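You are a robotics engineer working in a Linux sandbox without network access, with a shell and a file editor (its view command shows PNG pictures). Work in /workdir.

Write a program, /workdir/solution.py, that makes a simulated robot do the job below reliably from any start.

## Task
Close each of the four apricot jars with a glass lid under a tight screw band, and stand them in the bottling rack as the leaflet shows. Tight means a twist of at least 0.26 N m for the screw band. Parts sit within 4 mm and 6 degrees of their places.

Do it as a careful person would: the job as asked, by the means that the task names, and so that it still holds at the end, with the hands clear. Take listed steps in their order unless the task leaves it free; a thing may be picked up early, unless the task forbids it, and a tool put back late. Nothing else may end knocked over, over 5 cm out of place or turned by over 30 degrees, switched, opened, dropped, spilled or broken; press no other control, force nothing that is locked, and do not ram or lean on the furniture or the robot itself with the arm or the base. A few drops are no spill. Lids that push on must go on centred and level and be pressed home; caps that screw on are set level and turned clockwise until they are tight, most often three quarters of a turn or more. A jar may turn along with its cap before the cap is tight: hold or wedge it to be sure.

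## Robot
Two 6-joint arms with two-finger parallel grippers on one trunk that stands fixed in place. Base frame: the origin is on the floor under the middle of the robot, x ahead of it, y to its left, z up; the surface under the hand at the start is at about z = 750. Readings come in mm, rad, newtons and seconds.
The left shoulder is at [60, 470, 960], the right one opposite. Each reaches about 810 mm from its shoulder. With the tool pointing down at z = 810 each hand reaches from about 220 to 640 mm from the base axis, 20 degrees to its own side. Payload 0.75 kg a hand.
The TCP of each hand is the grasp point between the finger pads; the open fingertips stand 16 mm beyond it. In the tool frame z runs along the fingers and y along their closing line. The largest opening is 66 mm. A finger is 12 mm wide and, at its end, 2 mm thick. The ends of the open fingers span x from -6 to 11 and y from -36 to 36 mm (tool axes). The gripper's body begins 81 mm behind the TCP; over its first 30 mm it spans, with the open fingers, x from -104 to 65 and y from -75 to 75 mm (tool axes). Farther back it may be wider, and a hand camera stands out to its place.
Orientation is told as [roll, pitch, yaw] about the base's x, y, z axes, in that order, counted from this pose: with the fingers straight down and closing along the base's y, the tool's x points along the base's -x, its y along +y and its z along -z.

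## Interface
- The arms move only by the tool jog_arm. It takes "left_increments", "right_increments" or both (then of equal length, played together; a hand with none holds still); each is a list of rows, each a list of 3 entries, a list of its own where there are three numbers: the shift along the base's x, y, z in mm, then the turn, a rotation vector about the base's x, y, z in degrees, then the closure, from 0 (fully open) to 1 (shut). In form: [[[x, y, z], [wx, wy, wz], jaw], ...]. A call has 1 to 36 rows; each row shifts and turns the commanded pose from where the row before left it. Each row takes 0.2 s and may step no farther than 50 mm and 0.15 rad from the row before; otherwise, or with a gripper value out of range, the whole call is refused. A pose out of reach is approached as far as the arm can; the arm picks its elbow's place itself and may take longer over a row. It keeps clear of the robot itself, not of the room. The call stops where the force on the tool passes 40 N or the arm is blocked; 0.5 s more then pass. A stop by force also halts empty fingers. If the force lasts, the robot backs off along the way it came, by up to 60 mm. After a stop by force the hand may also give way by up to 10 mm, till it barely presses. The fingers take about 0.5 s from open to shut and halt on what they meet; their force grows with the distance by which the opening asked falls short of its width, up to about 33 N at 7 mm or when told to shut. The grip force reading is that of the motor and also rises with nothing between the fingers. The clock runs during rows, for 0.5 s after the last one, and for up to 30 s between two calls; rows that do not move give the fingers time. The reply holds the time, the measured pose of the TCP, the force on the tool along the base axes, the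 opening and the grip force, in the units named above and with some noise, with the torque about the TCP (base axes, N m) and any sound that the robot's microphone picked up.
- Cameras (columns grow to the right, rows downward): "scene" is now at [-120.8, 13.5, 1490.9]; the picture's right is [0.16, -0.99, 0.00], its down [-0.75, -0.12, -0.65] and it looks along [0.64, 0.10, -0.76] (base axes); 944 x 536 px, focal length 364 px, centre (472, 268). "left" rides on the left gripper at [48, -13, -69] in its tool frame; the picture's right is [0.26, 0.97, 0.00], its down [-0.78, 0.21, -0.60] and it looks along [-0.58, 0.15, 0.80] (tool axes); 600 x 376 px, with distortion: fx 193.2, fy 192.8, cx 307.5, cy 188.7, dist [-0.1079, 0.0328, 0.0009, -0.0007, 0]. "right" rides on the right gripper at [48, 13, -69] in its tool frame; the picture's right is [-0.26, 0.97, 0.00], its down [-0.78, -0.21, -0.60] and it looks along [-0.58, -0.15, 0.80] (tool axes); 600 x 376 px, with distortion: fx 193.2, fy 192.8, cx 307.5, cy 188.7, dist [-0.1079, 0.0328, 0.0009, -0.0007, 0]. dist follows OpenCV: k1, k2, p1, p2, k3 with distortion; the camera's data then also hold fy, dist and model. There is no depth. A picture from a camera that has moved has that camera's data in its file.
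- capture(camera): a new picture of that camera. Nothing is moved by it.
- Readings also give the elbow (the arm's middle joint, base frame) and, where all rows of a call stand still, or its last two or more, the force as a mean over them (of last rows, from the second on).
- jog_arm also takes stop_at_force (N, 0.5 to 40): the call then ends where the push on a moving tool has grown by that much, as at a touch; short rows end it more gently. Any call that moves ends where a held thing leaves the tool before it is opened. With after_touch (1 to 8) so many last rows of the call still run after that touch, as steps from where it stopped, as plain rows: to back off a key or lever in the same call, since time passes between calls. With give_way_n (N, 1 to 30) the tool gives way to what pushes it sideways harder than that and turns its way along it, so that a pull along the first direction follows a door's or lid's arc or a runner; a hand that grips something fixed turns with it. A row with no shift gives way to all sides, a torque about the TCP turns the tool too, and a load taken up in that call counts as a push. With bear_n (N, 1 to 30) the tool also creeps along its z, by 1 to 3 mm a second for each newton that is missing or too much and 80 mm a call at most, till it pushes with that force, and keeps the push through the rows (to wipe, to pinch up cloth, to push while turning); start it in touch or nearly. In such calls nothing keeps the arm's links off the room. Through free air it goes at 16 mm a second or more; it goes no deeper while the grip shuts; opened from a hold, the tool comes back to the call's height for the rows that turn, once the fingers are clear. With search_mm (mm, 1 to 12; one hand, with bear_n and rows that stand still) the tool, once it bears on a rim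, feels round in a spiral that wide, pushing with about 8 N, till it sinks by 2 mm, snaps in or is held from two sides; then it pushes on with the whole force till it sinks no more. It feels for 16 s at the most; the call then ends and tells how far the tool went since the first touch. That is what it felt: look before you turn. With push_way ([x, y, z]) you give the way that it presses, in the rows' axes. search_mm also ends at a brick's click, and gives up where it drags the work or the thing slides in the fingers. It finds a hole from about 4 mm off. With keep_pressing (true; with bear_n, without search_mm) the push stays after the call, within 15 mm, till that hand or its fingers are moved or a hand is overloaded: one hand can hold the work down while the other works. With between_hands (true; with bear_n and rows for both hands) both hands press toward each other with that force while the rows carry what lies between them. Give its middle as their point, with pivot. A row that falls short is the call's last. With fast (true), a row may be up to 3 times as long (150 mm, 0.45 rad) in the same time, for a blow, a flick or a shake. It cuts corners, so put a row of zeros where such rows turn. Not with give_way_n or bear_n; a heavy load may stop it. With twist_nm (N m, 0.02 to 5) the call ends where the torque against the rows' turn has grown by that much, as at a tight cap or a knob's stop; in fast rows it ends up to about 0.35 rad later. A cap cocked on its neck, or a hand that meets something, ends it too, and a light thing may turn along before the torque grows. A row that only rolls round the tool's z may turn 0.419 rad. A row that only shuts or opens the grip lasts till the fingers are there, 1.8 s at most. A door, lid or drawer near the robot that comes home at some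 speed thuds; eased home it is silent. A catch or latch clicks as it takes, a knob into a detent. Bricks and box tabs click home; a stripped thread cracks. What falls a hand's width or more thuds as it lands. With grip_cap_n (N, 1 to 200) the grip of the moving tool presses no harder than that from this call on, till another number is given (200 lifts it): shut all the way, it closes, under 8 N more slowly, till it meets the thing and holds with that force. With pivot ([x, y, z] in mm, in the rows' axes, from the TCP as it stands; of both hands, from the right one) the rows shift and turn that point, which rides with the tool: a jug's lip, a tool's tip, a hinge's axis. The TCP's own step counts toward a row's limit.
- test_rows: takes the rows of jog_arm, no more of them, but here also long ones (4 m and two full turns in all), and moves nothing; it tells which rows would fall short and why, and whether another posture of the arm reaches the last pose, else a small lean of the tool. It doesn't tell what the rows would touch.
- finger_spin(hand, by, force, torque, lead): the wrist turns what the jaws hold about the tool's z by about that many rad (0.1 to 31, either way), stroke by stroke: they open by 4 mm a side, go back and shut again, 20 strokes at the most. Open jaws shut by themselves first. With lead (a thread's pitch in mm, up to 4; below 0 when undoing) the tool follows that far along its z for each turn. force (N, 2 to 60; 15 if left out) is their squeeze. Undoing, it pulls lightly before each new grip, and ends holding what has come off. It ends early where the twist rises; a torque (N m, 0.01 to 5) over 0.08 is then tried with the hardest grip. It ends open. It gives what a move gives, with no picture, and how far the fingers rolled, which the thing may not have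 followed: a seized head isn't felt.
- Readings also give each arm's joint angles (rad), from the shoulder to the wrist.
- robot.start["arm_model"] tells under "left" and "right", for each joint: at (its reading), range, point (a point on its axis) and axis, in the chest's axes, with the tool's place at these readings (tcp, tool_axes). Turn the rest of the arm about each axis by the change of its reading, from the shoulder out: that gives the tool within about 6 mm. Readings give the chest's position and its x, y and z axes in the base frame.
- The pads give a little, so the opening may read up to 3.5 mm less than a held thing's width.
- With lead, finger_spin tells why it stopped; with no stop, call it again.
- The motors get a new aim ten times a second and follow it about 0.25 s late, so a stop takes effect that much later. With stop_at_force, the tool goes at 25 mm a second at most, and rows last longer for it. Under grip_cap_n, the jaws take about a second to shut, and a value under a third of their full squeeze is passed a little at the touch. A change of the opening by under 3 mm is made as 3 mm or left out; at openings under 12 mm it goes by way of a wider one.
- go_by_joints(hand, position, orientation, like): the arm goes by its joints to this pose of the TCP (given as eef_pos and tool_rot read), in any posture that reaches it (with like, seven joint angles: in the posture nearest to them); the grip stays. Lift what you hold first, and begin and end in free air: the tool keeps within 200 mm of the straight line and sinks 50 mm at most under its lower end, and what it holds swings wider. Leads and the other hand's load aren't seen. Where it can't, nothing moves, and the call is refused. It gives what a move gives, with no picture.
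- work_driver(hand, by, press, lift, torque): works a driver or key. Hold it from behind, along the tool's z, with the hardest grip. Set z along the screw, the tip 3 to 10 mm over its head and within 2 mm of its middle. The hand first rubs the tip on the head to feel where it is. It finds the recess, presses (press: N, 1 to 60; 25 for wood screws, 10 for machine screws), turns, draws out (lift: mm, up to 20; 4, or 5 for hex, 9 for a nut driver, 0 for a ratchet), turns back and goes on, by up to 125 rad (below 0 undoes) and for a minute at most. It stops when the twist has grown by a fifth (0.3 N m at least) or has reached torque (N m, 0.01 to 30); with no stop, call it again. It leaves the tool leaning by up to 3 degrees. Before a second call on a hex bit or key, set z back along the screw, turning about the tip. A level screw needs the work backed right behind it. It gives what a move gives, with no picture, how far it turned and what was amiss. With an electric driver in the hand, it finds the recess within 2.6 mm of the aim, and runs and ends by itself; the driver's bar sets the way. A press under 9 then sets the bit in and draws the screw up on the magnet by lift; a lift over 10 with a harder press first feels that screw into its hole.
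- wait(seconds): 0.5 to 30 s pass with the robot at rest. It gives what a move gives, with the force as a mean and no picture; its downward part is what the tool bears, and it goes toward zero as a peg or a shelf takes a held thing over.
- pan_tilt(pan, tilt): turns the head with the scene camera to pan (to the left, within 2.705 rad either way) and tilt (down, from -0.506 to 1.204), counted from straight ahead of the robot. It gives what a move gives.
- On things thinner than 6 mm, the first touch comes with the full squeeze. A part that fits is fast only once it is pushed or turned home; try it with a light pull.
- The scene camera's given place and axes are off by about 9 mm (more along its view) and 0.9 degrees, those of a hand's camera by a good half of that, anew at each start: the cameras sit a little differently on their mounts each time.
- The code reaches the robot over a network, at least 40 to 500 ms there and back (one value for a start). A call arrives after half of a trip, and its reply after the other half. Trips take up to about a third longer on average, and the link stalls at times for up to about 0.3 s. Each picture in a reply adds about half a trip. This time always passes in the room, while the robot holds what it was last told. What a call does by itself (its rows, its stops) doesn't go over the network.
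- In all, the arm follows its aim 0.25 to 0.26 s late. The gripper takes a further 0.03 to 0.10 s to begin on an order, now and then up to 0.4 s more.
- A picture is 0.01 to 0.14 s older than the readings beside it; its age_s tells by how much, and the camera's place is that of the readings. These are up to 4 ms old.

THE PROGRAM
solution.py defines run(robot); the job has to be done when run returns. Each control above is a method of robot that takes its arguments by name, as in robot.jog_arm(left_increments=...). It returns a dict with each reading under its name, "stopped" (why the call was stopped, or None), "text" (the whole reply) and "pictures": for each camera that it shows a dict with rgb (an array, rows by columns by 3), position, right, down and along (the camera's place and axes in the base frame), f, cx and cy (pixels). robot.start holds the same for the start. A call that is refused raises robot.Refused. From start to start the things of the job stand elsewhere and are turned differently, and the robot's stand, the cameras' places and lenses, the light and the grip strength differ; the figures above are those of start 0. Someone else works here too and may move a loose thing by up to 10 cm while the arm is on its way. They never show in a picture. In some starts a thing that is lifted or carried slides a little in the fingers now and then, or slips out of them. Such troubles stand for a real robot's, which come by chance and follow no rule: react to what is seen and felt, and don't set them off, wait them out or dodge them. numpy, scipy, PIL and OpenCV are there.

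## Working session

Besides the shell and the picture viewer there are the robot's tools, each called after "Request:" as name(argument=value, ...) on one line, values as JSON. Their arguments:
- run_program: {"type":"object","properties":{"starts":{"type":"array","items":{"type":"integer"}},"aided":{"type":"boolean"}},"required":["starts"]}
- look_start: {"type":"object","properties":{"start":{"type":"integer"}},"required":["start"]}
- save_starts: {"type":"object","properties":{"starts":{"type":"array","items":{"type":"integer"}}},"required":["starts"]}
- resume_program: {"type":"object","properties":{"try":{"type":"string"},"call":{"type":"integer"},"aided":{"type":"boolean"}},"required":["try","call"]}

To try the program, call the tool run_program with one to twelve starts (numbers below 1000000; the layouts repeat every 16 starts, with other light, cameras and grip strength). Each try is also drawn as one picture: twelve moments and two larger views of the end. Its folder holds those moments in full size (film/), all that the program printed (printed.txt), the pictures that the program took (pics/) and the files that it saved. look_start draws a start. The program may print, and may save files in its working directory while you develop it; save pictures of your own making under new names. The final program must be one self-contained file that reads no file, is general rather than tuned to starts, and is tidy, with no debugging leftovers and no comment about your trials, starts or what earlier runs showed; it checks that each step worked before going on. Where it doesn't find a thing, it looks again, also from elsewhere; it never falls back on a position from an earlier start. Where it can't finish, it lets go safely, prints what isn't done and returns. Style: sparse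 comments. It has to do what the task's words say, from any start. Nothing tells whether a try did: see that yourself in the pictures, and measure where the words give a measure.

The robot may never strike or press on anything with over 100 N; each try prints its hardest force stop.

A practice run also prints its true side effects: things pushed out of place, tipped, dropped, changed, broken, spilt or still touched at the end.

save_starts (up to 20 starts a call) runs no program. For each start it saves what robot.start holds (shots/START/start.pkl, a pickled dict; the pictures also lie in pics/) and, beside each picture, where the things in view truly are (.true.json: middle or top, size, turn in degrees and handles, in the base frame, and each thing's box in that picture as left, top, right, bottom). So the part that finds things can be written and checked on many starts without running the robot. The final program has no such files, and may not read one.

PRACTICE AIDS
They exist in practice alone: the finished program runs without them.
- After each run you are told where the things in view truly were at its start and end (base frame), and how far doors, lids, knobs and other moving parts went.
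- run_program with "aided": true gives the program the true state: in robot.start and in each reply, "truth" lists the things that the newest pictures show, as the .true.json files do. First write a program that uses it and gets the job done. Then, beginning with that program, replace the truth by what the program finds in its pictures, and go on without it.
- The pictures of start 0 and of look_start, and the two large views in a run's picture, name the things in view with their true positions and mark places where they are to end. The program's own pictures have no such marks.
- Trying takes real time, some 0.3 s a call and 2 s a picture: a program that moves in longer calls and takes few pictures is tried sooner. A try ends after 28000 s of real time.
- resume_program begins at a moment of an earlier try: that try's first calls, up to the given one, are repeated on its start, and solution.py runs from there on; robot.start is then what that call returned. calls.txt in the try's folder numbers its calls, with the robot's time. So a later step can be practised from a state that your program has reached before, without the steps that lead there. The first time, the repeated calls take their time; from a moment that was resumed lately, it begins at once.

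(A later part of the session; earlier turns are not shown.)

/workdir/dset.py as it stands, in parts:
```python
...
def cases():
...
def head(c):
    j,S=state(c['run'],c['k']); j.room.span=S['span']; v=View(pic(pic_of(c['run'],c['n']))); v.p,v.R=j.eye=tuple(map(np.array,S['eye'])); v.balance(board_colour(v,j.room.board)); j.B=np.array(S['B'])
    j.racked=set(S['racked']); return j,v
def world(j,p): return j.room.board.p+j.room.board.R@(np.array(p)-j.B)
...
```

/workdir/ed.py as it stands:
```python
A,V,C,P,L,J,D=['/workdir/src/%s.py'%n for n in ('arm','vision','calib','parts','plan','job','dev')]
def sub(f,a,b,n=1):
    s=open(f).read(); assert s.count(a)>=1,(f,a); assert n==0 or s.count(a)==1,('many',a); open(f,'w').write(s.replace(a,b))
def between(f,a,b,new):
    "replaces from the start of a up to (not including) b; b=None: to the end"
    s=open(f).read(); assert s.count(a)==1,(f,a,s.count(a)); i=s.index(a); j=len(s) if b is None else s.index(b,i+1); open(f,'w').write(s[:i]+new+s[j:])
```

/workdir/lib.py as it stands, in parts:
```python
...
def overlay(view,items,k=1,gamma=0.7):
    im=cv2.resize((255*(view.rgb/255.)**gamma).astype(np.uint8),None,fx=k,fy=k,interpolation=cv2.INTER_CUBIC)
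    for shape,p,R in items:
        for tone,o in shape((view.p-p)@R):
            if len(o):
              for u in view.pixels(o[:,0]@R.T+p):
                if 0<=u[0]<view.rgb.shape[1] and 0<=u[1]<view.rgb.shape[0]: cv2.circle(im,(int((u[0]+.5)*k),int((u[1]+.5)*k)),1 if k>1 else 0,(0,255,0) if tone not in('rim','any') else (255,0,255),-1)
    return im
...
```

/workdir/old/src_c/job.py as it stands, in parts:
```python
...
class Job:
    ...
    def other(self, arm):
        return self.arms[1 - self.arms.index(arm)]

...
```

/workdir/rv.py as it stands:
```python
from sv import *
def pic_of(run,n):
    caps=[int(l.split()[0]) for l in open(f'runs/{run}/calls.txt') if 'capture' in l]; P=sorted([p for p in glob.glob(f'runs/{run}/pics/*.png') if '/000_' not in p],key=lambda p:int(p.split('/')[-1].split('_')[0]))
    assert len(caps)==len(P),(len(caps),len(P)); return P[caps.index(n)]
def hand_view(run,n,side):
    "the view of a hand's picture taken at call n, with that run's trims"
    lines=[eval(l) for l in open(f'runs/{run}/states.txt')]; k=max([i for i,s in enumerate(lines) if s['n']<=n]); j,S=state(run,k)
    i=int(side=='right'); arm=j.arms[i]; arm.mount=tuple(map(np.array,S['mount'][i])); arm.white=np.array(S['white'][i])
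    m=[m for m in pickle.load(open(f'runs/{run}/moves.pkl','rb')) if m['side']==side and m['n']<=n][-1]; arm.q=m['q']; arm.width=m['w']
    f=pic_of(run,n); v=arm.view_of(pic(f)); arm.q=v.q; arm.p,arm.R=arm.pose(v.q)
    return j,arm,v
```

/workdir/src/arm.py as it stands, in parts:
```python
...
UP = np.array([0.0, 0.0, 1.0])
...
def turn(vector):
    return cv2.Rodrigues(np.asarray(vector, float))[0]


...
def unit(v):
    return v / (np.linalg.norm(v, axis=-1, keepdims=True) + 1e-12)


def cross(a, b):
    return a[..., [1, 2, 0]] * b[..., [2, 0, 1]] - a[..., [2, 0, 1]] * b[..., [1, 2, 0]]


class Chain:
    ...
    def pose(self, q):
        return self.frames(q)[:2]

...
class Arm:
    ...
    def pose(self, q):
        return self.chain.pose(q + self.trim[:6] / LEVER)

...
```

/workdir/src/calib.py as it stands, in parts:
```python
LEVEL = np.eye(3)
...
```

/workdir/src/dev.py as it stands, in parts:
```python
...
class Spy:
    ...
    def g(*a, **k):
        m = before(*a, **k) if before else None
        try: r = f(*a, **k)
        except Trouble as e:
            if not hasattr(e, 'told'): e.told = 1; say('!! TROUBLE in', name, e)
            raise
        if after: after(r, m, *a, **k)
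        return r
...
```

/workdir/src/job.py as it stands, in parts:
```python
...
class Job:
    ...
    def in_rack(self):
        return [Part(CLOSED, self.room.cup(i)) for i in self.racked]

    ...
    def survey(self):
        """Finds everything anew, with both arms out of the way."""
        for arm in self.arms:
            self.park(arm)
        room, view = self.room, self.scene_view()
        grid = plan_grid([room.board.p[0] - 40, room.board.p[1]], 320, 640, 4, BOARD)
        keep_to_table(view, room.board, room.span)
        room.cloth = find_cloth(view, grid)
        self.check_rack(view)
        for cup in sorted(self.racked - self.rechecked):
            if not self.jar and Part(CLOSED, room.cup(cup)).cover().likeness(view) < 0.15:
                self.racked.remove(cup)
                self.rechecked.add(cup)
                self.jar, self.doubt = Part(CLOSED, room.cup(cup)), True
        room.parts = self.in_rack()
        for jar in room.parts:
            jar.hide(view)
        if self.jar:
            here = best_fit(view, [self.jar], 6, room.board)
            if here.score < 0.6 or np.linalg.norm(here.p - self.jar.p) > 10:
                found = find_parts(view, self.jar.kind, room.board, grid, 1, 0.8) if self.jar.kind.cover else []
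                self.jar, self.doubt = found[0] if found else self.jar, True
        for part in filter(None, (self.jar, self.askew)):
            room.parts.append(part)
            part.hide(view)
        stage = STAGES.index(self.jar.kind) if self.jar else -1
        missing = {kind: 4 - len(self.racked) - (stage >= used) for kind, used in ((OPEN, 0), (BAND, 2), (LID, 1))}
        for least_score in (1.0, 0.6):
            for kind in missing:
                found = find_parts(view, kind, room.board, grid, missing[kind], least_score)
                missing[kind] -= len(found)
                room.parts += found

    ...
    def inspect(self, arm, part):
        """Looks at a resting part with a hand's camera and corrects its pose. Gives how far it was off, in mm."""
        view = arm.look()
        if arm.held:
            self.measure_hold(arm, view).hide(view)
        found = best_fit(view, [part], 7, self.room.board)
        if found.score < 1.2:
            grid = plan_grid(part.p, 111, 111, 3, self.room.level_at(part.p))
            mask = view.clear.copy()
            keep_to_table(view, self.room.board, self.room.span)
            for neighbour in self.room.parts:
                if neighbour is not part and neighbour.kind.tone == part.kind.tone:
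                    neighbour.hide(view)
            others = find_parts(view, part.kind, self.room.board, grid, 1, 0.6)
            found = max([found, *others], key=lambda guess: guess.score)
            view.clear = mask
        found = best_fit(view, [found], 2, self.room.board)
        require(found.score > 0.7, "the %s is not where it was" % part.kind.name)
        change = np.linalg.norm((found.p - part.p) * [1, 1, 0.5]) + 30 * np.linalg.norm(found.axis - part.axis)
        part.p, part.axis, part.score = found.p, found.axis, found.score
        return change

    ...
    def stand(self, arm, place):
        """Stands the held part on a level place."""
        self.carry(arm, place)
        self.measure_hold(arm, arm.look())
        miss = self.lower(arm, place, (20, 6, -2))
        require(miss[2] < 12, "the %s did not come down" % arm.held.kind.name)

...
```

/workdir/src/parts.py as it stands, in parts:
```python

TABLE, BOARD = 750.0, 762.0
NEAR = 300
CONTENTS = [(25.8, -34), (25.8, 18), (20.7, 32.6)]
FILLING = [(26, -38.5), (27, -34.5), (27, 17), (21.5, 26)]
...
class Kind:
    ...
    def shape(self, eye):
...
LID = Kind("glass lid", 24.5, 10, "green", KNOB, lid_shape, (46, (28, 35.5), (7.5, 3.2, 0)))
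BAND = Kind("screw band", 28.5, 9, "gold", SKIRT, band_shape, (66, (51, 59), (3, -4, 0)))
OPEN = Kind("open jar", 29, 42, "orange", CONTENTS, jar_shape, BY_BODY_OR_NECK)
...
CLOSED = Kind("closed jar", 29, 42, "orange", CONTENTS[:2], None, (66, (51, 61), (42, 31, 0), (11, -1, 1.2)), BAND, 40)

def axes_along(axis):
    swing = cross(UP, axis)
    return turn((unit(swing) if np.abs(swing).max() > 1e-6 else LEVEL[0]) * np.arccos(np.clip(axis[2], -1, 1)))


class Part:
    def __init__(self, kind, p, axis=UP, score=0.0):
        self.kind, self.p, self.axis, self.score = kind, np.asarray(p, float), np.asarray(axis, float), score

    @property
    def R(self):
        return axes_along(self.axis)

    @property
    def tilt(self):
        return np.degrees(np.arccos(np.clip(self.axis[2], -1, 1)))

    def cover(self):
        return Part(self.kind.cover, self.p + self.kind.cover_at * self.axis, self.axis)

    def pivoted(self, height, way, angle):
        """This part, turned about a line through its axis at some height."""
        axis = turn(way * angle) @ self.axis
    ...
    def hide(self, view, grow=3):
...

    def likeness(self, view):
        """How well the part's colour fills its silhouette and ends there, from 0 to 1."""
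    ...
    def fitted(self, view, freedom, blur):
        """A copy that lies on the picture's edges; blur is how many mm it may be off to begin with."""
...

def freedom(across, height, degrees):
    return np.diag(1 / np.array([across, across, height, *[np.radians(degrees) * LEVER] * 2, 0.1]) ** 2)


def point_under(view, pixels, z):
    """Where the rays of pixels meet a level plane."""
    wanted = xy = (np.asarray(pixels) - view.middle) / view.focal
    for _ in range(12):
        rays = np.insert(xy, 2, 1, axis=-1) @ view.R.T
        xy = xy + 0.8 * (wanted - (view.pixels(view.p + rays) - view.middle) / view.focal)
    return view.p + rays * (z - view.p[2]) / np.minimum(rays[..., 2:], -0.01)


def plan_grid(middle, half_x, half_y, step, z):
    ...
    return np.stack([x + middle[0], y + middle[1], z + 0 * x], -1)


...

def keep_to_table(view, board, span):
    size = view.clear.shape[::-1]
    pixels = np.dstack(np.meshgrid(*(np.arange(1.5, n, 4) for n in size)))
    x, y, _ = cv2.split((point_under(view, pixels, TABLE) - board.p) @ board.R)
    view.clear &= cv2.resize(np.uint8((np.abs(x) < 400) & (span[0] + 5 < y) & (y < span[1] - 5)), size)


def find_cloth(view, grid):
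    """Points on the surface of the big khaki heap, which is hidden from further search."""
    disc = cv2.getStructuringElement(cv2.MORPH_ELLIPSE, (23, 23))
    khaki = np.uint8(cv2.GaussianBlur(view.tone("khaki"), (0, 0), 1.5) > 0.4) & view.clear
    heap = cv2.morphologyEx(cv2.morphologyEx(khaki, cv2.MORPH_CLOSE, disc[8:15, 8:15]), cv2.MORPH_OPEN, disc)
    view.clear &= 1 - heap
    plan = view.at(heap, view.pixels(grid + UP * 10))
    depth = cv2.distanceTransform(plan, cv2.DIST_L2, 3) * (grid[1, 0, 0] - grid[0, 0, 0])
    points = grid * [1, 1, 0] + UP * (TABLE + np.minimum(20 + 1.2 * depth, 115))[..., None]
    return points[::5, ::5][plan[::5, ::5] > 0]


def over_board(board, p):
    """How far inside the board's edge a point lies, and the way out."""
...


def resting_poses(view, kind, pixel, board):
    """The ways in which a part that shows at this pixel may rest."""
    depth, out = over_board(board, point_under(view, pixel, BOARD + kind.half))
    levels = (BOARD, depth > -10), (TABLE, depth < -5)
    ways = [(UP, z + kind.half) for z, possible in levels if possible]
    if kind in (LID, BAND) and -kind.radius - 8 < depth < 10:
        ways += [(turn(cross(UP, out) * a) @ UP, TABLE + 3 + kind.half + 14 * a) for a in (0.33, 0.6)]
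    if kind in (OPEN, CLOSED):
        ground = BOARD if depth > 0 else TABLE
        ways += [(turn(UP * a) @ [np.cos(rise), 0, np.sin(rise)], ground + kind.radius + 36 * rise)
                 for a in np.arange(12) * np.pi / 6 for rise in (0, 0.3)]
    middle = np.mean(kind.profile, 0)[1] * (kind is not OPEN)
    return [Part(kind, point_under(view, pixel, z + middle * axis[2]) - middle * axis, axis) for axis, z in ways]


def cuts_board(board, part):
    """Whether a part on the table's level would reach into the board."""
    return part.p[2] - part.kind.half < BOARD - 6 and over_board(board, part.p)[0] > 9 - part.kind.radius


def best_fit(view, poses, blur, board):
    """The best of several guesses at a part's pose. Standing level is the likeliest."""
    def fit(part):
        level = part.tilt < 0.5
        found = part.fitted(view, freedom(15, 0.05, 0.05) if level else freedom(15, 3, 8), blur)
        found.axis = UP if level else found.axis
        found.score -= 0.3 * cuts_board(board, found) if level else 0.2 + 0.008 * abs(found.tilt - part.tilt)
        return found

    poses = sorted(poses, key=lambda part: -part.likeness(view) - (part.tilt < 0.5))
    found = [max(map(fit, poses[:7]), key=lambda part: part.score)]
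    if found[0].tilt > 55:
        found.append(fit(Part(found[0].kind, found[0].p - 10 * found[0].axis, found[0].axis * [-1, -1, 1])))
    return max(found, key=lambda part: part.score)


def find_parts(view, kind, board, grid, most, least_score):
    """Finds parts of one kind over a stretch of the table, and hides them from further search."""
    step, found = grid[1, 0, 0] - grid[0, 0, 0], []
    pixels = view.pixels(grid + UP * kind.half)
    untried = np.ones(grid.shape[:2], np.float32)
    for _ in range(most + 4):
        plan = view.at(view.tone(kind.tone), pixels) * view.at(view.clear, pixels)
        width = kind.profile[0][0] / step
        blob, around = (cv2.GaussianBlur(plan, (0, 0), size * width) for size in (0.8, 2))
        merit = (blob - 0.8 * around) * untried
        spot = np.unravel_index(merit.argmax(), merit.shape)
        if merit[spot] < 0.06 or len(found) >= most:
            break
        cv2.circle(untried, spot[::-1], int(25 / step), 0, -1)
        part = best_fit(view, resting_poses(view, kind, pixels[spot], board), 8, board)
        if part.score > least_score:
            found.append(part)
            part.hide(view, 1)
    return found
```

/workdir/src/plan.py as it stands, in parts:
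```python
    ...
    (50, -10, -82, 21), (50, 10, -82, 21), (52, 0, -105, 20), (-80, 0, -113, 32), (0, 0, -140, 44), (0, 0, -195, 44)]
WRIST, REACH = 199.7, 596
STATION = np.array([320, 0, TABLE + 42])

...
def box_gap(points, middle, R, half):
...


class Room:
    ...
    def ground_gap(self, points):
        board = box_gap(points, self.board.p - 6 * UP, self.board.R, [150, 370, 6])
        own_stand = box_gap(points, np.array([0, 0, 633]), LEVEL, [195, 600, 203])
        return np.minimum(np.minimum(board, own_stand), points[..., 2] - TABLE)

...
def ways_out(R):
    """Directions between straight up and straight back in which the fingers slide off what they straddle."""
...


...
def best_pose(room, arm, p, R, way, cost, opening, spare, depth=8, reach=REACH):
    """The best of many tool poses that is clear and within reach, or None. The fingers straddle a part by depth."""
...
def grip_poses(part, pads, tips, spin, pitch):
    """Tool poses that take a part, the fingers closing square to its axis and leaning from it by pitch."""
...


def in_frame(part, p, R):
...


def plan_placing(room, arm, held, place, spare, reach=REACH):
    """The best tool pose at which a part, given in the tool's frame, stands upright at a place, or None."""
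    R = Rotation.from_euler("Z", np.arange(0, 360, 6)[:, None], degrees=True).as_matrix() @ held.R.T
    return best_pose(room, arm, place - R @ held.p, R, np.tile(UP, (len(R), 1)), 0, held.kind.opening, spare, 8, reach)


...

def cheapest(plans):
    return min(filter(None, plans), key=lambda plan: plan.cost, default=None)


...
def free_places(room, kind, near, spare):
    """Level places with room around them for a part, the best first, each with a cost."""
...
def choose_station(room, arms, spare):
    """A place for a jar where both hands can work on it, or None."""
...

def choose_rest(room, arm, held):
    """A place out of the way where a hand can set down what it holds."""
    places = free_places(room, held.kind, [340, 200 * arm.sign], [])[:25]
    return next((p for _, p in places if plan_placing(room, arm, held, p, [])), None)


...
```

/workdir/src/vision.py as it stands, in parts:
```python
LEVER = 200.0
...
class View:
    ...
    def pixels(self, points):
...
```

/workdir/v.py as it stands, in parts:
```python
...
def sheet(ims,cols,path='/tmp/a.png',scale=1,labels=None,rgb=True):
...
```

View /tmp/a.png

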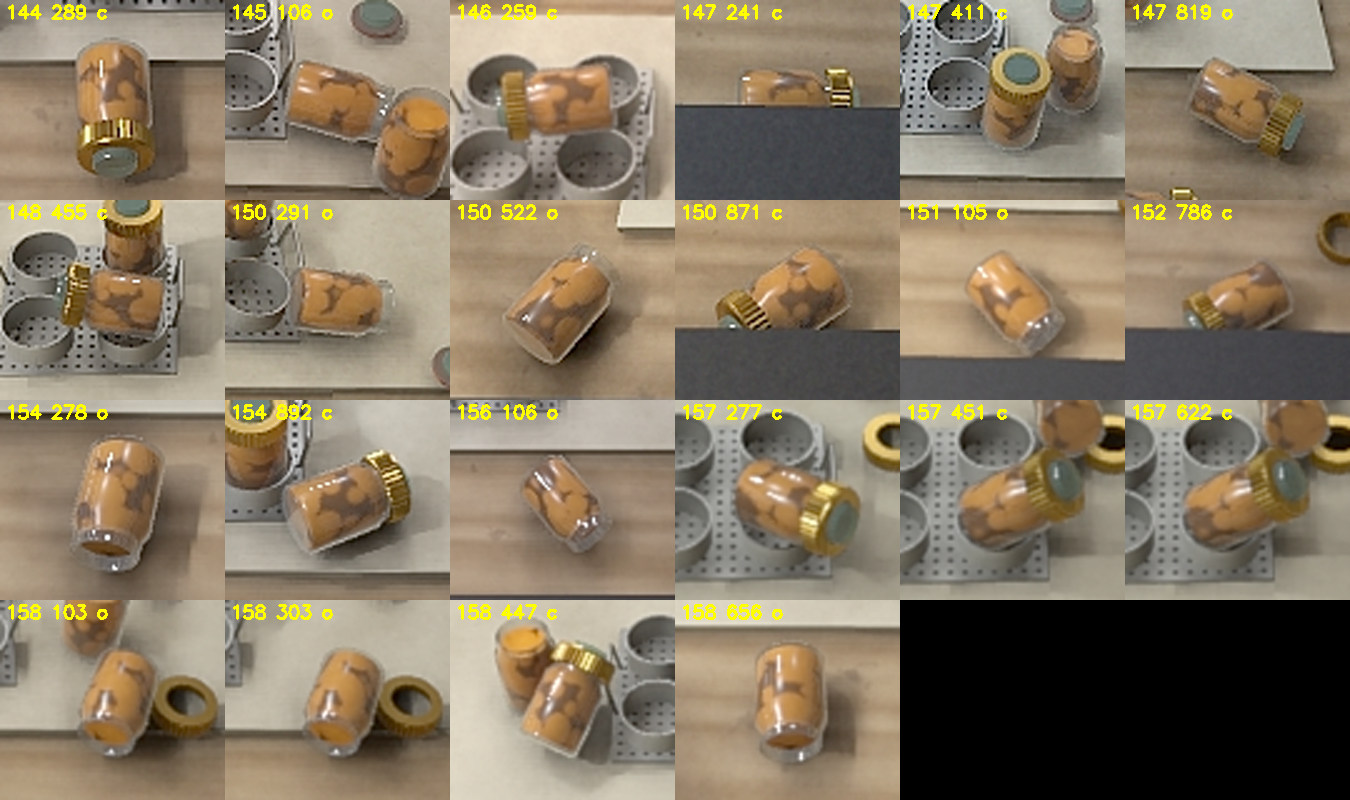

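```bash
cd /workdir; cp -r src old/src_h; cat > e.py <<'E'
from ed import *
between(P,"def freedom(across","def point_under",'''def freedom(across, height, degrees, axis=UP):
    """The stiffness with which a part is tied to a guess. One that lies on its side is free to swivel."""
    level = unit(cross(UP, axis) + [1e-6, 0, 0])
    ways = np.array([level, cross(axis, level), axis])
    play = np.radians([degrees, degrees if axis[2] > 0.7 else 15, 0.03]) * LEVER
    stiffness = np.diag(1 / np.array([across, across, height, 1, 1, 1]) ** 2)
    stiffness[3:, 3:] = (ways.T / play ** 2) @ ways
    return stiffness


''')
between(P,"def resting_poses","def cuts_board",'''def resting_poses(view, kind, pixel, room):
    """The ways in which a part that shows at this pixel may rest."""
    depth, out = over_board(room.board, point_under(view, pixel, BOARD + kind.half))
    levels = (BOARD, depth > -10), (TABLE, depth < -5)
    ways = [(UP, z + kind.half) for z, possible in levels if possible]
    if kind in (LID, BAND) and -kind.radius - 8 < depth < 10:
        ways += [(turn(cross(UP, out) * a) @ UP, TABLE + 3 + kind.half + 14 * a) for a in (0.33, 0.6)]
    if kind in (OPEN, CLOSED):
        ground = (BOARD if depth > -15 else TABLE) + kind.radius
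        rests = [(0, ground), (0.3, ground + (11 if depth > 30 else 0)), (0.55, ground + 16)]
        if np.abs((point_under(view, pixel, BOARD + 55) - room.rack.p) @ room.rack.R)[:2].max() < 95:
            rests += [(rise, BOARD + 56) for rise in (0.01, 0.3, 0.7)]
        ways += [(turn(UP * a) @ [np.cos(rise), 0, np.sin(rise)], z)
                 for a in np.arange(12) * np.pi / 6 for rise, z in rests]
    middle = np.mean(kind.profile, 0)[1] * (kind is not OPEN)
    return [Part(kind, point_under(view, pixel, z + middle * axis[2]) - middle * axis, axis) for axis, z in ways]


''')
between(P,"def best_fit","def find_parts",'''def best_fit(view, poses, blur, board):
    """The best of several guesses at a part's pose. Standing level is the likeliest, then lying flat."""
    def fit(part):
        if part.tilt < 0.5:
            found = part.fitted(view, freedom(15, 0.05, 0.05), blur)
            found.axis = UP
            found.score -= 0.3 * cuts_board(board, found)
        elif abs(part.tilt - 90) < 0.3:
            found = part.fitted(view, freedom(15, 0.05, 0.05, part.axis), blur)
            found.axis = unit(found.axis * [1, 1, 0])
            found.score -= 0.08
        else:
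            found = part.fitted(view, freedom(15, 3, 8, part.axis), blur)
            found.score -= 0.2 + 0.008 * abs(found.tilt - part.tilt)
        return found

    def promise(part):
        covered = part.cover().likeness(view) if part.kind.cover else 0
        return part.likeness(view) + 0.5 * covered + (part.tilt < 0.5) + 0.1 * (abs(part.tilt - 90) < 0.3)

    found = [max(map(fit, sorted(poses, key=promise)[-8:]), key=lambda part: part.score)]
    if found[0].tilt > 55:
        found.append(fit(Part(found[0].kind, found[0].p - 10 * found[0].axis, found[0].axis * [-1, -1, 1])))
    return max(found, key=lambda part: part.score)


''')
sub(P,"def find_parts(view, kind, board, grid,","def find_parts(view, kind, room, grid,")
sub(P,"resting_poses(view, kind, pixels[spot], board), 8, board)","resting_poses(view, kind, pixels[spot], room), 8, room.board)")
sub(J,"find_parts(view, self.jar.kind, room.board,","find_parts(view, self.jar.kind, room,")
sub(J,"find_parts(view, kind, room.board,","find_parts(view, kind, room,",0)
sub(J,"find_parts(view, part.kind, self.room.board,","find_parts(view, part.kind, self.room,")
E
python3 e.py; cat > t.py <<'E'
from dset import *
ims=[];lab=[];seen=set()
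for c in cases():
    j,v=head(c); L=[x for x in c['jars'] if x[1]>5]
    if not L: continue
    p,tilt=min(L,key=lambda x:np.linalg.norm((x[0]-c['at'])[:2])); key=(c['run'],tuple(p))
    if key in seen: continue
    seen.add(key); P=world(j,p); u=np.int32(v.pixels(P)); kind=CLOSED if c['n']==819 else c['kind']
    keep_to_table(v,j.room.board,j.room.span)
    for x in j.in_rack(): x.hide(v)
    for q,t in c['jars']:
        if t<5: Part(OPEN,world(j,q)).hide(v)
    t=time.time(); f=find_parts(v,kind,j.room,plan_grid(P,60,60,4,BOARD),1,0.3); t=time.time()-t
    v.clear[:]=1
    im=overlay(v,[(kind.shape,x.p,x.R) for x in f],3); im=np.pad(im,((150,150),(150,150),(0,0)))
    ims.append(im[3*u[1]+40:3*u[1]+270,3*u[0]+25:3*u[0]+275]); lab.append('%s %d'%(c['run'][-3:],c['n']))
    print(lab[-1],kind.name,tilt,[((x.p-P).round().tolist(),round(x.tilt),round(x.score,2)) for x in f],'%.1fs'%t)
sheet(ims,6,labels=lab)
E
python3 t.py
```

```text
144 289 closed jar 90 [([1.0, 1.0, 1.0], 90, np.float64(1.36))] 0.2s
145 106 open jar 90 [([3.0, 2.0, 1.0], 90, np.float64(1.14))] 0.1s
146 259 closed jar 89 [([2.0, 1.0, -1.0], 87, np.float64(1.19))] 0.2s
147 241 closed jar 90 [([-1.0, -1.0, -0.0], 90, np.float64(0.31))] 0.2s
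147 411 closed jar 7 [([1.0, -4.0, -3.0], 0, np.float64(1.01))] 0.2s
147 819 closed jar 90 [([-1.0, 0.0, 1.0], 90, np.float64(1.45))] 0.2s
148 455 closed jar 75 [([27.0, 1.0, -26.0], 90, np.float64(1.19))] 0.2s
150 291 open jar 95 [([6.0, -6.0, -1.0], 90, np.float64(1.0))] 0.1s
150 522 open jar 90 [([-6.0, 5.0, 1.0], 90, np.float64(0.91))] 0.1s
150 871 closed jar 90 [([0.0, -1.0, 1.0], 90, np.float64(0.79))] 0.2s
151 105 open jar 90 [([-3.0, 7.0, 16.0], 55, np.float64(1.13))] 0.1s
152 786 closed jar 90 [([0.0, -1.0, 1.0], 90, np.float64(1.11))] 0.2s
154 278 open jar 90 [([2.0, -2.0, 0.0], 90, np.float64(1.03))] 0.1s
154 892 closed jar 90 [([0.0, -1.0, -0.0], 90, np.float64(0.99))] 0.2s
156 106 open jar 90 [([2.0, 1.0, -0.0], 90, np.float64(0.98))] 0.1s
157 277 closed jar 78 [([14.0, -1.0, -16.0], 76, np.float64(1.01))] 0.2s
157 451 closed jar 50 [([20.0, -0.0, -25.0], 90, np.float64(1.11))] 0.2s
158 103 open jar 90 [([1.0, -1.0, 1.0], 90, np.float64(1.18))] 0.1s
158 447 closed jar 61 [([-0.0, 2.0, 2.0], 59, np.float64(1.24))] 0.2s
158 656 open jar 90 [([3.0, 1.0, -0.0], 90, np.float64(1.09))] 0.1s
```

View /tmp/a.png

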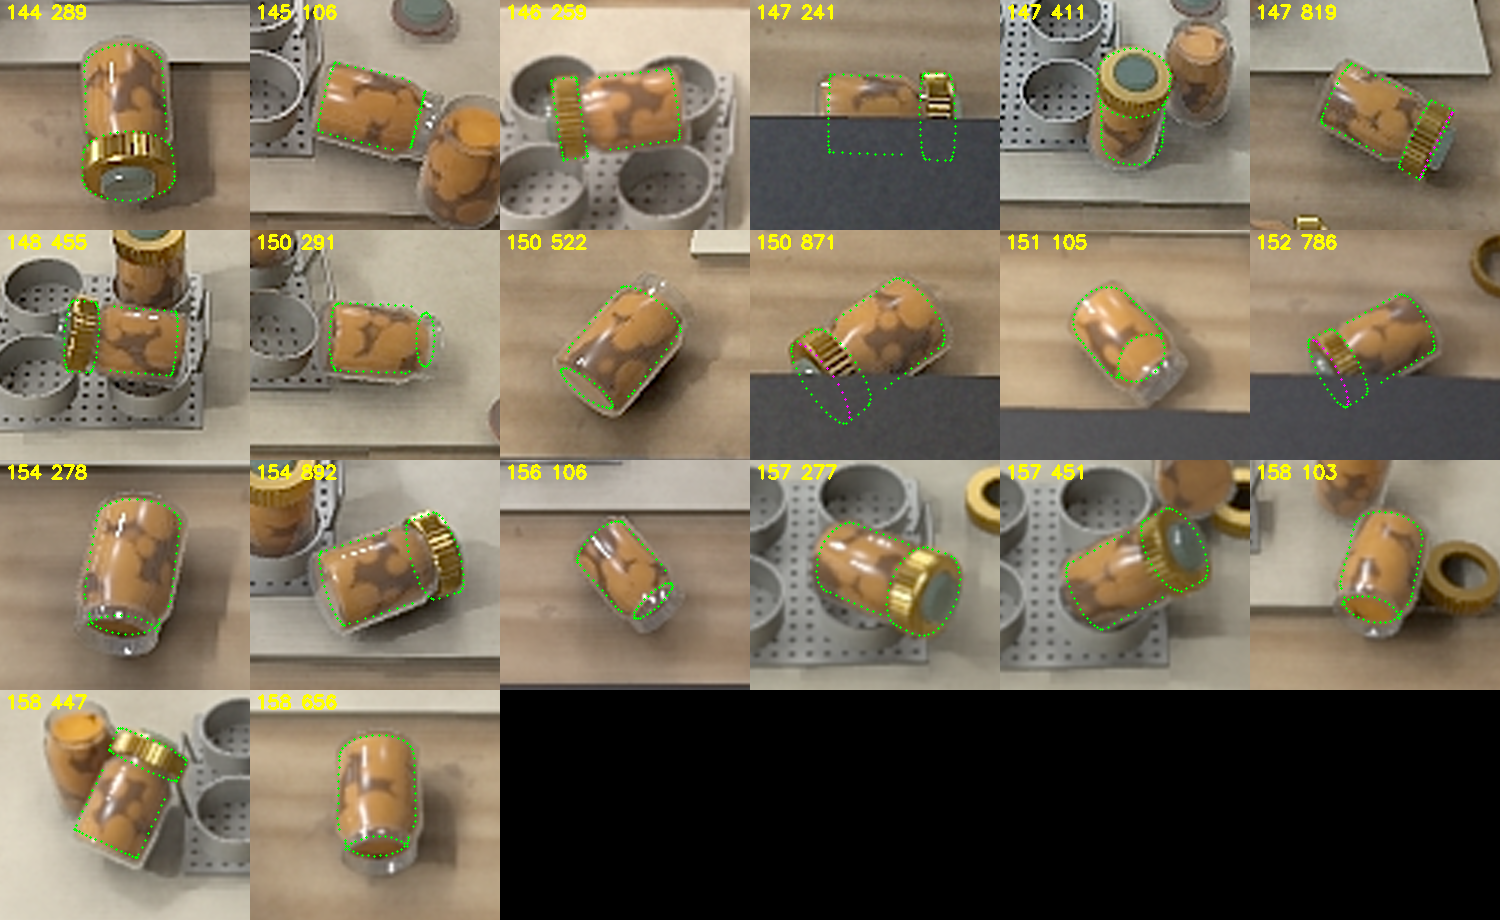

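```bash
cd /workdir; cat > t.py <<'E'
from dset import *
for c in cases():
    if c['n'] not in (241,871,786,105): continue
    j,v=head(c); col=v.rgb[:,430:520].astype(float).mean((1,2)); k=np.argmax(-np.diff(cv2.GaussianBlur(col[:,None],(1,5),0)[:,0])[300:])+300
    print(c['run'],k,[point_under(v,np.array([475.,k]),z).round() for z in (750,800,836,900)],v.p)
cv2.imwrite('/tmp/a.png',(255*(v.rgb[...,::-1]/255.)**0.6).astype(np.uint8))
E
python3 t.py
```

```text
054_start147 321 [array([384.,  -9., 750.]), array([350.,  -9., 800.]), array([326.,  -8., 836.]), array([283.,  -8., 900.])] [-117.3    -1.11 1492.57]
054_start150 319 [array([380., -15., 750.]), array([346., -15., 800.]), array([322., -14., 836.]), array([279., -13., 900.])] [-126.99   -1.   1502.49]
054_start151 314 [array([376.,  -7., 750.]), array([343.,  -6., 800.]), array([319.,  -6., 836.]), array([277.,  -5., 900.])] [-121.62    5.47 1504.53]
054_start152 302 [array([387.,  -5., 750.]), array([354.,  -5., 800.]), array([331.,  -4., 836.]), array([289.,  -4., 900.])] [-108.31    2.2  1503.5 ]
```

View /tmp/a.png

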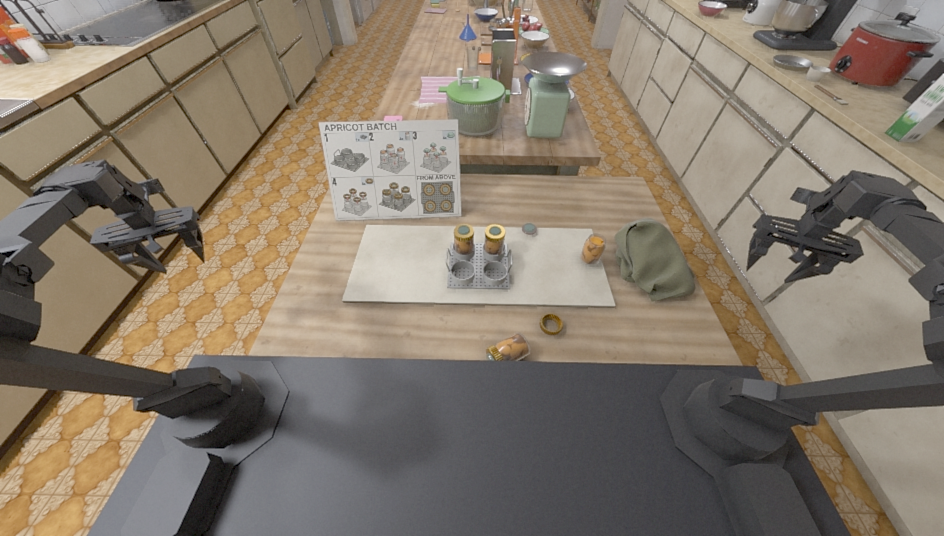

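```bash
cd /workdir; cat > e.py <<'E'
from ed import *
# geometry helpers
between(P,"def axes_along(axis):","class Part:",'''def swivel(a, b):
    """The least turn that takes one direction to another."""
    swing = cross(a, b)
    return turn((unit(swing) if np.abs(swing).max() > 1e-6 else LEVEL[0]) * np.arccos(np.clip(a @ b, -1, 1)))


''')
sub(P,"return axes_along(self.axis)","return swivel(UP, self.axis)")
sub(P,"TABLE, BOARD = 750.0, 762.0\n","TABLE, BOARD = 750.0, 762.0\nSTAND_FRONT, STAND_TOP = 195, 836\n")
between(P,"def keep_to_table","def find_cloth",'''def keep_to_table(view, room):
    """Hides what is beside or far behind the table, and the robot's own stand."""
    size, (right, left) = view.clear.shape[::-1], room.span
    pixels = np.dstack(np.meshgrid(*(np.arange(1.5, n, 4) for n in size)))
    x, y, _ = cv2.split((point_under(view, pixels, TABLE) - room.board.p) @ room.board.R)
    unhidden = point_under(view, pixels, STAND_TOP)[..., 0] > STAND_FRONT - 5 if view.p[0] < STAND_FRONT else True
    view.clear &= cv2.resize(np.uint8((np.abs(x) < 400) & (right + 5 < y) & (y < left - 5) & unhidden), size)


''')
sub(J,"keep_to_table(view, room.board, room.span)","keep_to_table(view, room)",0)
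sub(J,"keep_to_table(view, self.room.board, self.room.span)","keep_to_table(view, self.room)")
sub(L,"""        own_stand = box_gap(points, np.array([0, 0, 633]), LEVEL, [195, 600, 203])
""","""        own_stand = box_gap(points, 0 * UP, LEVEL, [STAND_FRONT, 600, STAND_TOP])
""")
between(P,"def cuts_board","def find_parts",'''def overlaps(room, part):
    """Whether a part would reach into the board or the rack."""
    low = part.tilt < 0.5 and part.p[2] - part.kind.half < BOARD - 6
    in_rack = np.abs((part.p - room.rack.p) @ room.rack.R) < [80, 80, 45]
    return in_rack.all() or low and over_board(room.board, part.p)[0] > 9 - part.kind.radius


def best_fit(view, poses, blur, room):
    """The best of several guesses at a part's pose. Standing level is the likeliest, then lying flat."""
    def fit(part):
        if part.tilt < 0.5:
            found = part.fitted(view, freedom(15, 0.05, 0.05), blur)
            found.axis = UP
        elif part.flat:
            found = part.fitted(view, freedom(15, 0.05, 0.05, part.axis), blur)
            found.axis = unit(found.axis * [1, 1, 0])
            found.score -= 0.06
        else:
            found = part.fitted(view, freedom(15, 3, 8, part.axis), blur)
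            found.score -= 0.2 + 0.008 * abs(found.tilt - part.tilt) + 0.1 * (45 < found.tilt < 65)
        found.score -= 0.3 * overlaps(room, found)
        return found

    def promise(part):
        looks = part.likeness(view) + (0.5 * part.cover().likeness(view) if part.kind.cover else 0)
        return looks + (part.tilt < 0.5) + 0.1 * part.flat - 0.3 * overlaps(room, part)

    found = [max(map(fit, sorted(poses, key=promise)[-8:]), key=lambda part: part.score)]
    if found[0].tilt > 55:
        found.append(fit(Part(found[0].kind, found[0].p - 10 * found[0].axis, found[0].axis * [-1, -1, 1])))
    return max(found, key=lambda part: part.score)


''')
sub(P,"""    def cover(self):
""","""    @property
    def flat(self):
        return abs(self.tilt - 90) < 0.3

    def cover(self):
""")
sub(P,"""            rests += [(rise, BOARD + 56) for rise in (0.01, 0.3, 0.7)]
""","""            rests += [(rise, BOARD + 56) for rise in (0.01, 0.3, 0.7)]
            ways.append((UP, BOARD + 46))
""")
sub(P,"room), 8, room.board)","room), 8, room)")
sub(J,"6, room.board)","6, room)")
sub(J,"7, self.room.board)","7, self.room)")
sub(J,"2, self.room.board)","2, self.room)")
# planning
between(L,"def plan_placing","def cheapest",'''def plan_placing(room, arm, held, place, spare, axis=UP, reach=REACH):
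    """The best tool pose at which a part, given in the tool's frame, has this place and axis, or None."""
    spins = Rotation.from_euler("Z", np.arange(0, 360, 6)[:, None], degrees=True).as_matrix()
    R = swivel(UP, axis) @ spins @ held.R.T
    cost = (1 - axis[2]) * 3 * (1 + R[:, 2, 2])
    return best_pose(room, arm, place - R @ held.p, R, np.tile(UP, (len(R), 1)), cost, held.kind.opening, spare, 8, reach)


def plan_grasp(room, arms, part, place, spare, axis=UP):
    """The best grasp after which a part can be set down at a place with this axis, or None."""
    kind, best, lying = part.kind, None, part.tilt > 55
    pitches = np.radians(np.arange(-88, 89, 8) if lying else np.arange(-40, 73, 8))
    spin, which = (a.ravel() for a in np.meshgrid(np.radians(np.arange(0, 360, 10)), np.arange(len(pitches))))
    under = [other for other in spare if np.linalg.norm((other.p - part.p)[:2]) < 30]
    for (pads, tips, penalty), arm in itertools.product(FALLEN_GRIPS if lying else kind.grips, arms):
        if np.linalg.norm(part.p - arm.chain.shoulder) > REACH + WRIST + 20 or best and best.cost < penalty:
            continue
        costs = penalty + (0.4 * pitches ** 2 + 0.2 * np.abs(pitches)) * axis[2]
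        for i, (p, R) in enumerate(zip(*grip_poses(part, pads, tips, 0 * pitches, pitches))):
            placing = plan_placing(room, arm, in_frame(part, p, R), place, [part, *spare], axis, REACH - 12)
            costs[i] += placing.cost if placing else np.inf
        p, R = grip_poses(part, pads, tips, spin, pitches[which])
        lean = np.arccos(np.clip(-R[:, 2, 2], -1, 1))
        cost = costs[which] + lean ** 2 + 0.4 * lean
        depth = kind.radius + 14 if lying else kind.top - tips
        best = cheapest([best, best_pose(room, arm, p, R, ways_out(R), cost, kind.opening, [part, *under], depth)])
    return best


''')
sub(L,"WRIST, REACH = 199.7, 596\n","FALLEN_GRIPS = [(11, -1, 0), (-8, -20, 0.8)]\nWRIST, REACH = 199.7, 596\n")
sub(L,"def choose_rest(",'''def choose_bed(room, arms, jar):
    """A pose in which to lay a fallen jar so that a hand can then stand it up, or None."""
    for near in ([340, 130 * np.sign(jar.p[1])], [340, -130 * np.sign(jar.p[1])], [420, 250 * np.sign(jar.p[1])]):
        for _, place in free_places(room, jar.kind, near, [jar])[:1]:
            beds = [Part(jar.kind, place - (jar.kind.half - jar.kind.radius) * UP, turn(UP * angle)[0])
                    for angle in np.arange(8) * np.pi / 4]
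            for bed in sorted(beds, key=lambda bed: bed.axis @ unit(bed.p - nearest(arms, bed).chain.shoulder))[:5]:
                if plan_grasp(room, arms, jar, bed.p, [], bed.axis) and plan_grasp(room, arms, bed, place, [jar]):
                    return bed
    return None


def nearest(arms, part):
    return min(arms, key=lambda arm: np.linalg.norm(part.p - arm.chain.shoulder))


def choose_rest(''')
E
python3 e.py; cat > t.py <<'E'
from dset import *
seen=set(); half=int(sys.argv[1])
for i,c in enumerate(cases()):
    L=[x for x in c['jars'] if x[1]>30]
    if not L: continue
    p,tilt=min(L,key=lambda x:np.linalg.norm((x[0]-c['at'])[:2])); key=(c['run'],tuple(p))
    if key in seen: continue
    seen.add(key)
    if len(seen)%2!=half: continue
    j,v=head(c); P=world(j,p); kind=CLOSED if c['n']==819 else c['kind']; room=j.room
    keep_to_table(v,room); grid=plan_grid([room.board.p[0]-40,room.board.p[1]],320,640,4,BOARD); room.cloth=find_cloth(v,grid)
    room.parts=j.in_rack()
    for x in j.in_rack(): x.hide(v)
    for q,t in c['jars']:
        if t<5 and q[2]!=808: x=Part(OPEN,world(j,q)); x.hide(v); room.parts.append(x)
    f=find_parts(v,kind,room,plan_grid(P,60,60,4,BOARD),1,0.3)[0]; room.parts.append(f)
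    for k in (BAND,LID): room.parts+=find_parts(v,k,room,grid,4,1.0)
    t=time.time(); st=choose_station(room,j.arms,[f]); g=plan_grasp(room,j.arms,f,st,[]); t1=time.time()-t
    t=time.time(); bed=None if g else choose_bed(room,j.arms,f)
    if bed: g=plan_grasp(room,j.arms,f,bed.p,[],bed.axis)
    print(c['run'][-3:],c['n'],kind.name[:4],p,tilt,'| e',(f.p-P).round(),'T%.0f az%.0f s%.2f'%(f.tilt,np.degrees(np.arctan2(*f.axis[1::-1])),f.score),'|','bed %s %s'%(bed.p.round(),bed.axis.round(1)) if bed else 'direct' if g else 'NONE',g and '%s c%.1f lean%.0f'%(g.arm.side[0],g.cost,np.degrees(np.arccos(-g.R[2,2]))),'%.1fs %.1fs'%(t1,time.time()-t),flush=True)
E
(python3 t.py 0 > /tmp/a.txt 2>&1 & python3 t.py 1 > /tmp/b.txt 2>&1; wait; sort /tmp/a.txt /tmp/b.txt)
```

```text
144 289 clos [320, -20, 778] 90 | e [1. 1. 1.] T90 az-179 s1.38 | direct r c3.5 lean46 1.4s 0.0s
145 106 open [488, -142, 790] 90 | e [3. 2. 1.] T90 az-107 s1.16 | bed [ 340. -120.  779.] [-0.7 -0.7  0. ] r c1.7 lean4 1.4s 2.8s
146 259 clos [500, 122, 820] 89 | e [ 2.  1. -1.] T87 az104 s1.19 | NONE None 1.4s 6.2s
147 241 clos [203, -75, 779] 90 | e [-1. -0. -0.] T90 az-92 s1.07 | NONE None 1.4s 6.6s
147 819 clos [321, -178, 778] 90 | e [-1.  0.  1.] T90 az-122 s1.47 | direct r c2.1 lean38 1.5s 0.0s
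148 455 clos [510, 58, 817] 75 | e [ 1. -4.  1.] T79 az88 s1.18 | direct l c3.3 lean32 1.3s 0.0s
150 291 open [442, -281, 792] 95 | e [ 6. -6. -1.] T90 az-92 s1.02 | direct r c1.9 lean22 0.8s 0.0s
150 522 open [286, 235, 778] 90 | e [-6.  5.  1.] T90 az152 s0.93 | bed [320. 120. 779.] [-0.7  0.7  0. ] l c0.2 lean3 1.3s 1.8s
150 871 clos [224, -126, 778] 90 | e [ 0. -1.  1.] T90 az124 s1.33 | NONE None 1.4s 6.1s
151 105 open [255, -94, 779] 90 | e [ 3.  2. -0.] T90 az-142 s1.12 | bed [ 320. -120.  779.] [-0.7 -0.7  0. ] r c0.4 lean9 1.2s 1.5s
152 786 clos [228, -84, 778] 90 | e [ 0. -1.  1.] T90 az121 s1.37 | NONE None 1.3s 6.4s
154 278 open [280, 163, 779] 90 | e [ 2. -2.  0.] T90 az-179 s1.05 | bed [320. 120. 779.] [-0.  1.  0.] l c0.3 lean2 1.2s 3.1s
154 892 clos [416, -28, 791] 90 | e [ 0. -1. -0.] T90 az-68 s1.01 | direct r c2.0 lean25 1.4s 0.0s
156 106 open [295, -138, 779] 90 | e [ 2.  1. -0.] T90 az-145 s1.00 | direct r c2.4 lean41 1.4s 0.0s
157 277 clos [453, -14, 818] 78 | e [ 2. -1. -1.] T76 az-131 s0.99 | direct r c2.7 lean68 1.4s 0.0s
157 451 clos [457, -20, 816] 50 | e [-2. -2.  2.] T100 az-50 s0.99 | direct r c5.1 lean45 1.3s 0.0s
158 103 open [429, -180, 790] 90 | e [ 1. -1.  1.] T90 az162 s1.20 | direct r c2.7 lean38 1.6s 0.0s
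158 447 clos [503, 117, 806] 61 | e [-0.  2.  2.] T59 az-29 s1.14 | bed [340. 120. 779.] [-0.7  0.7  0. ] l c4.5 lean22 1.4s 3.3s
158 656 open [332, 133, 779] 90 | e [ 3.  1. -0.] T90 az-174 s1.11 | direct r c2.1 lean37 1.3s 0.0s
```

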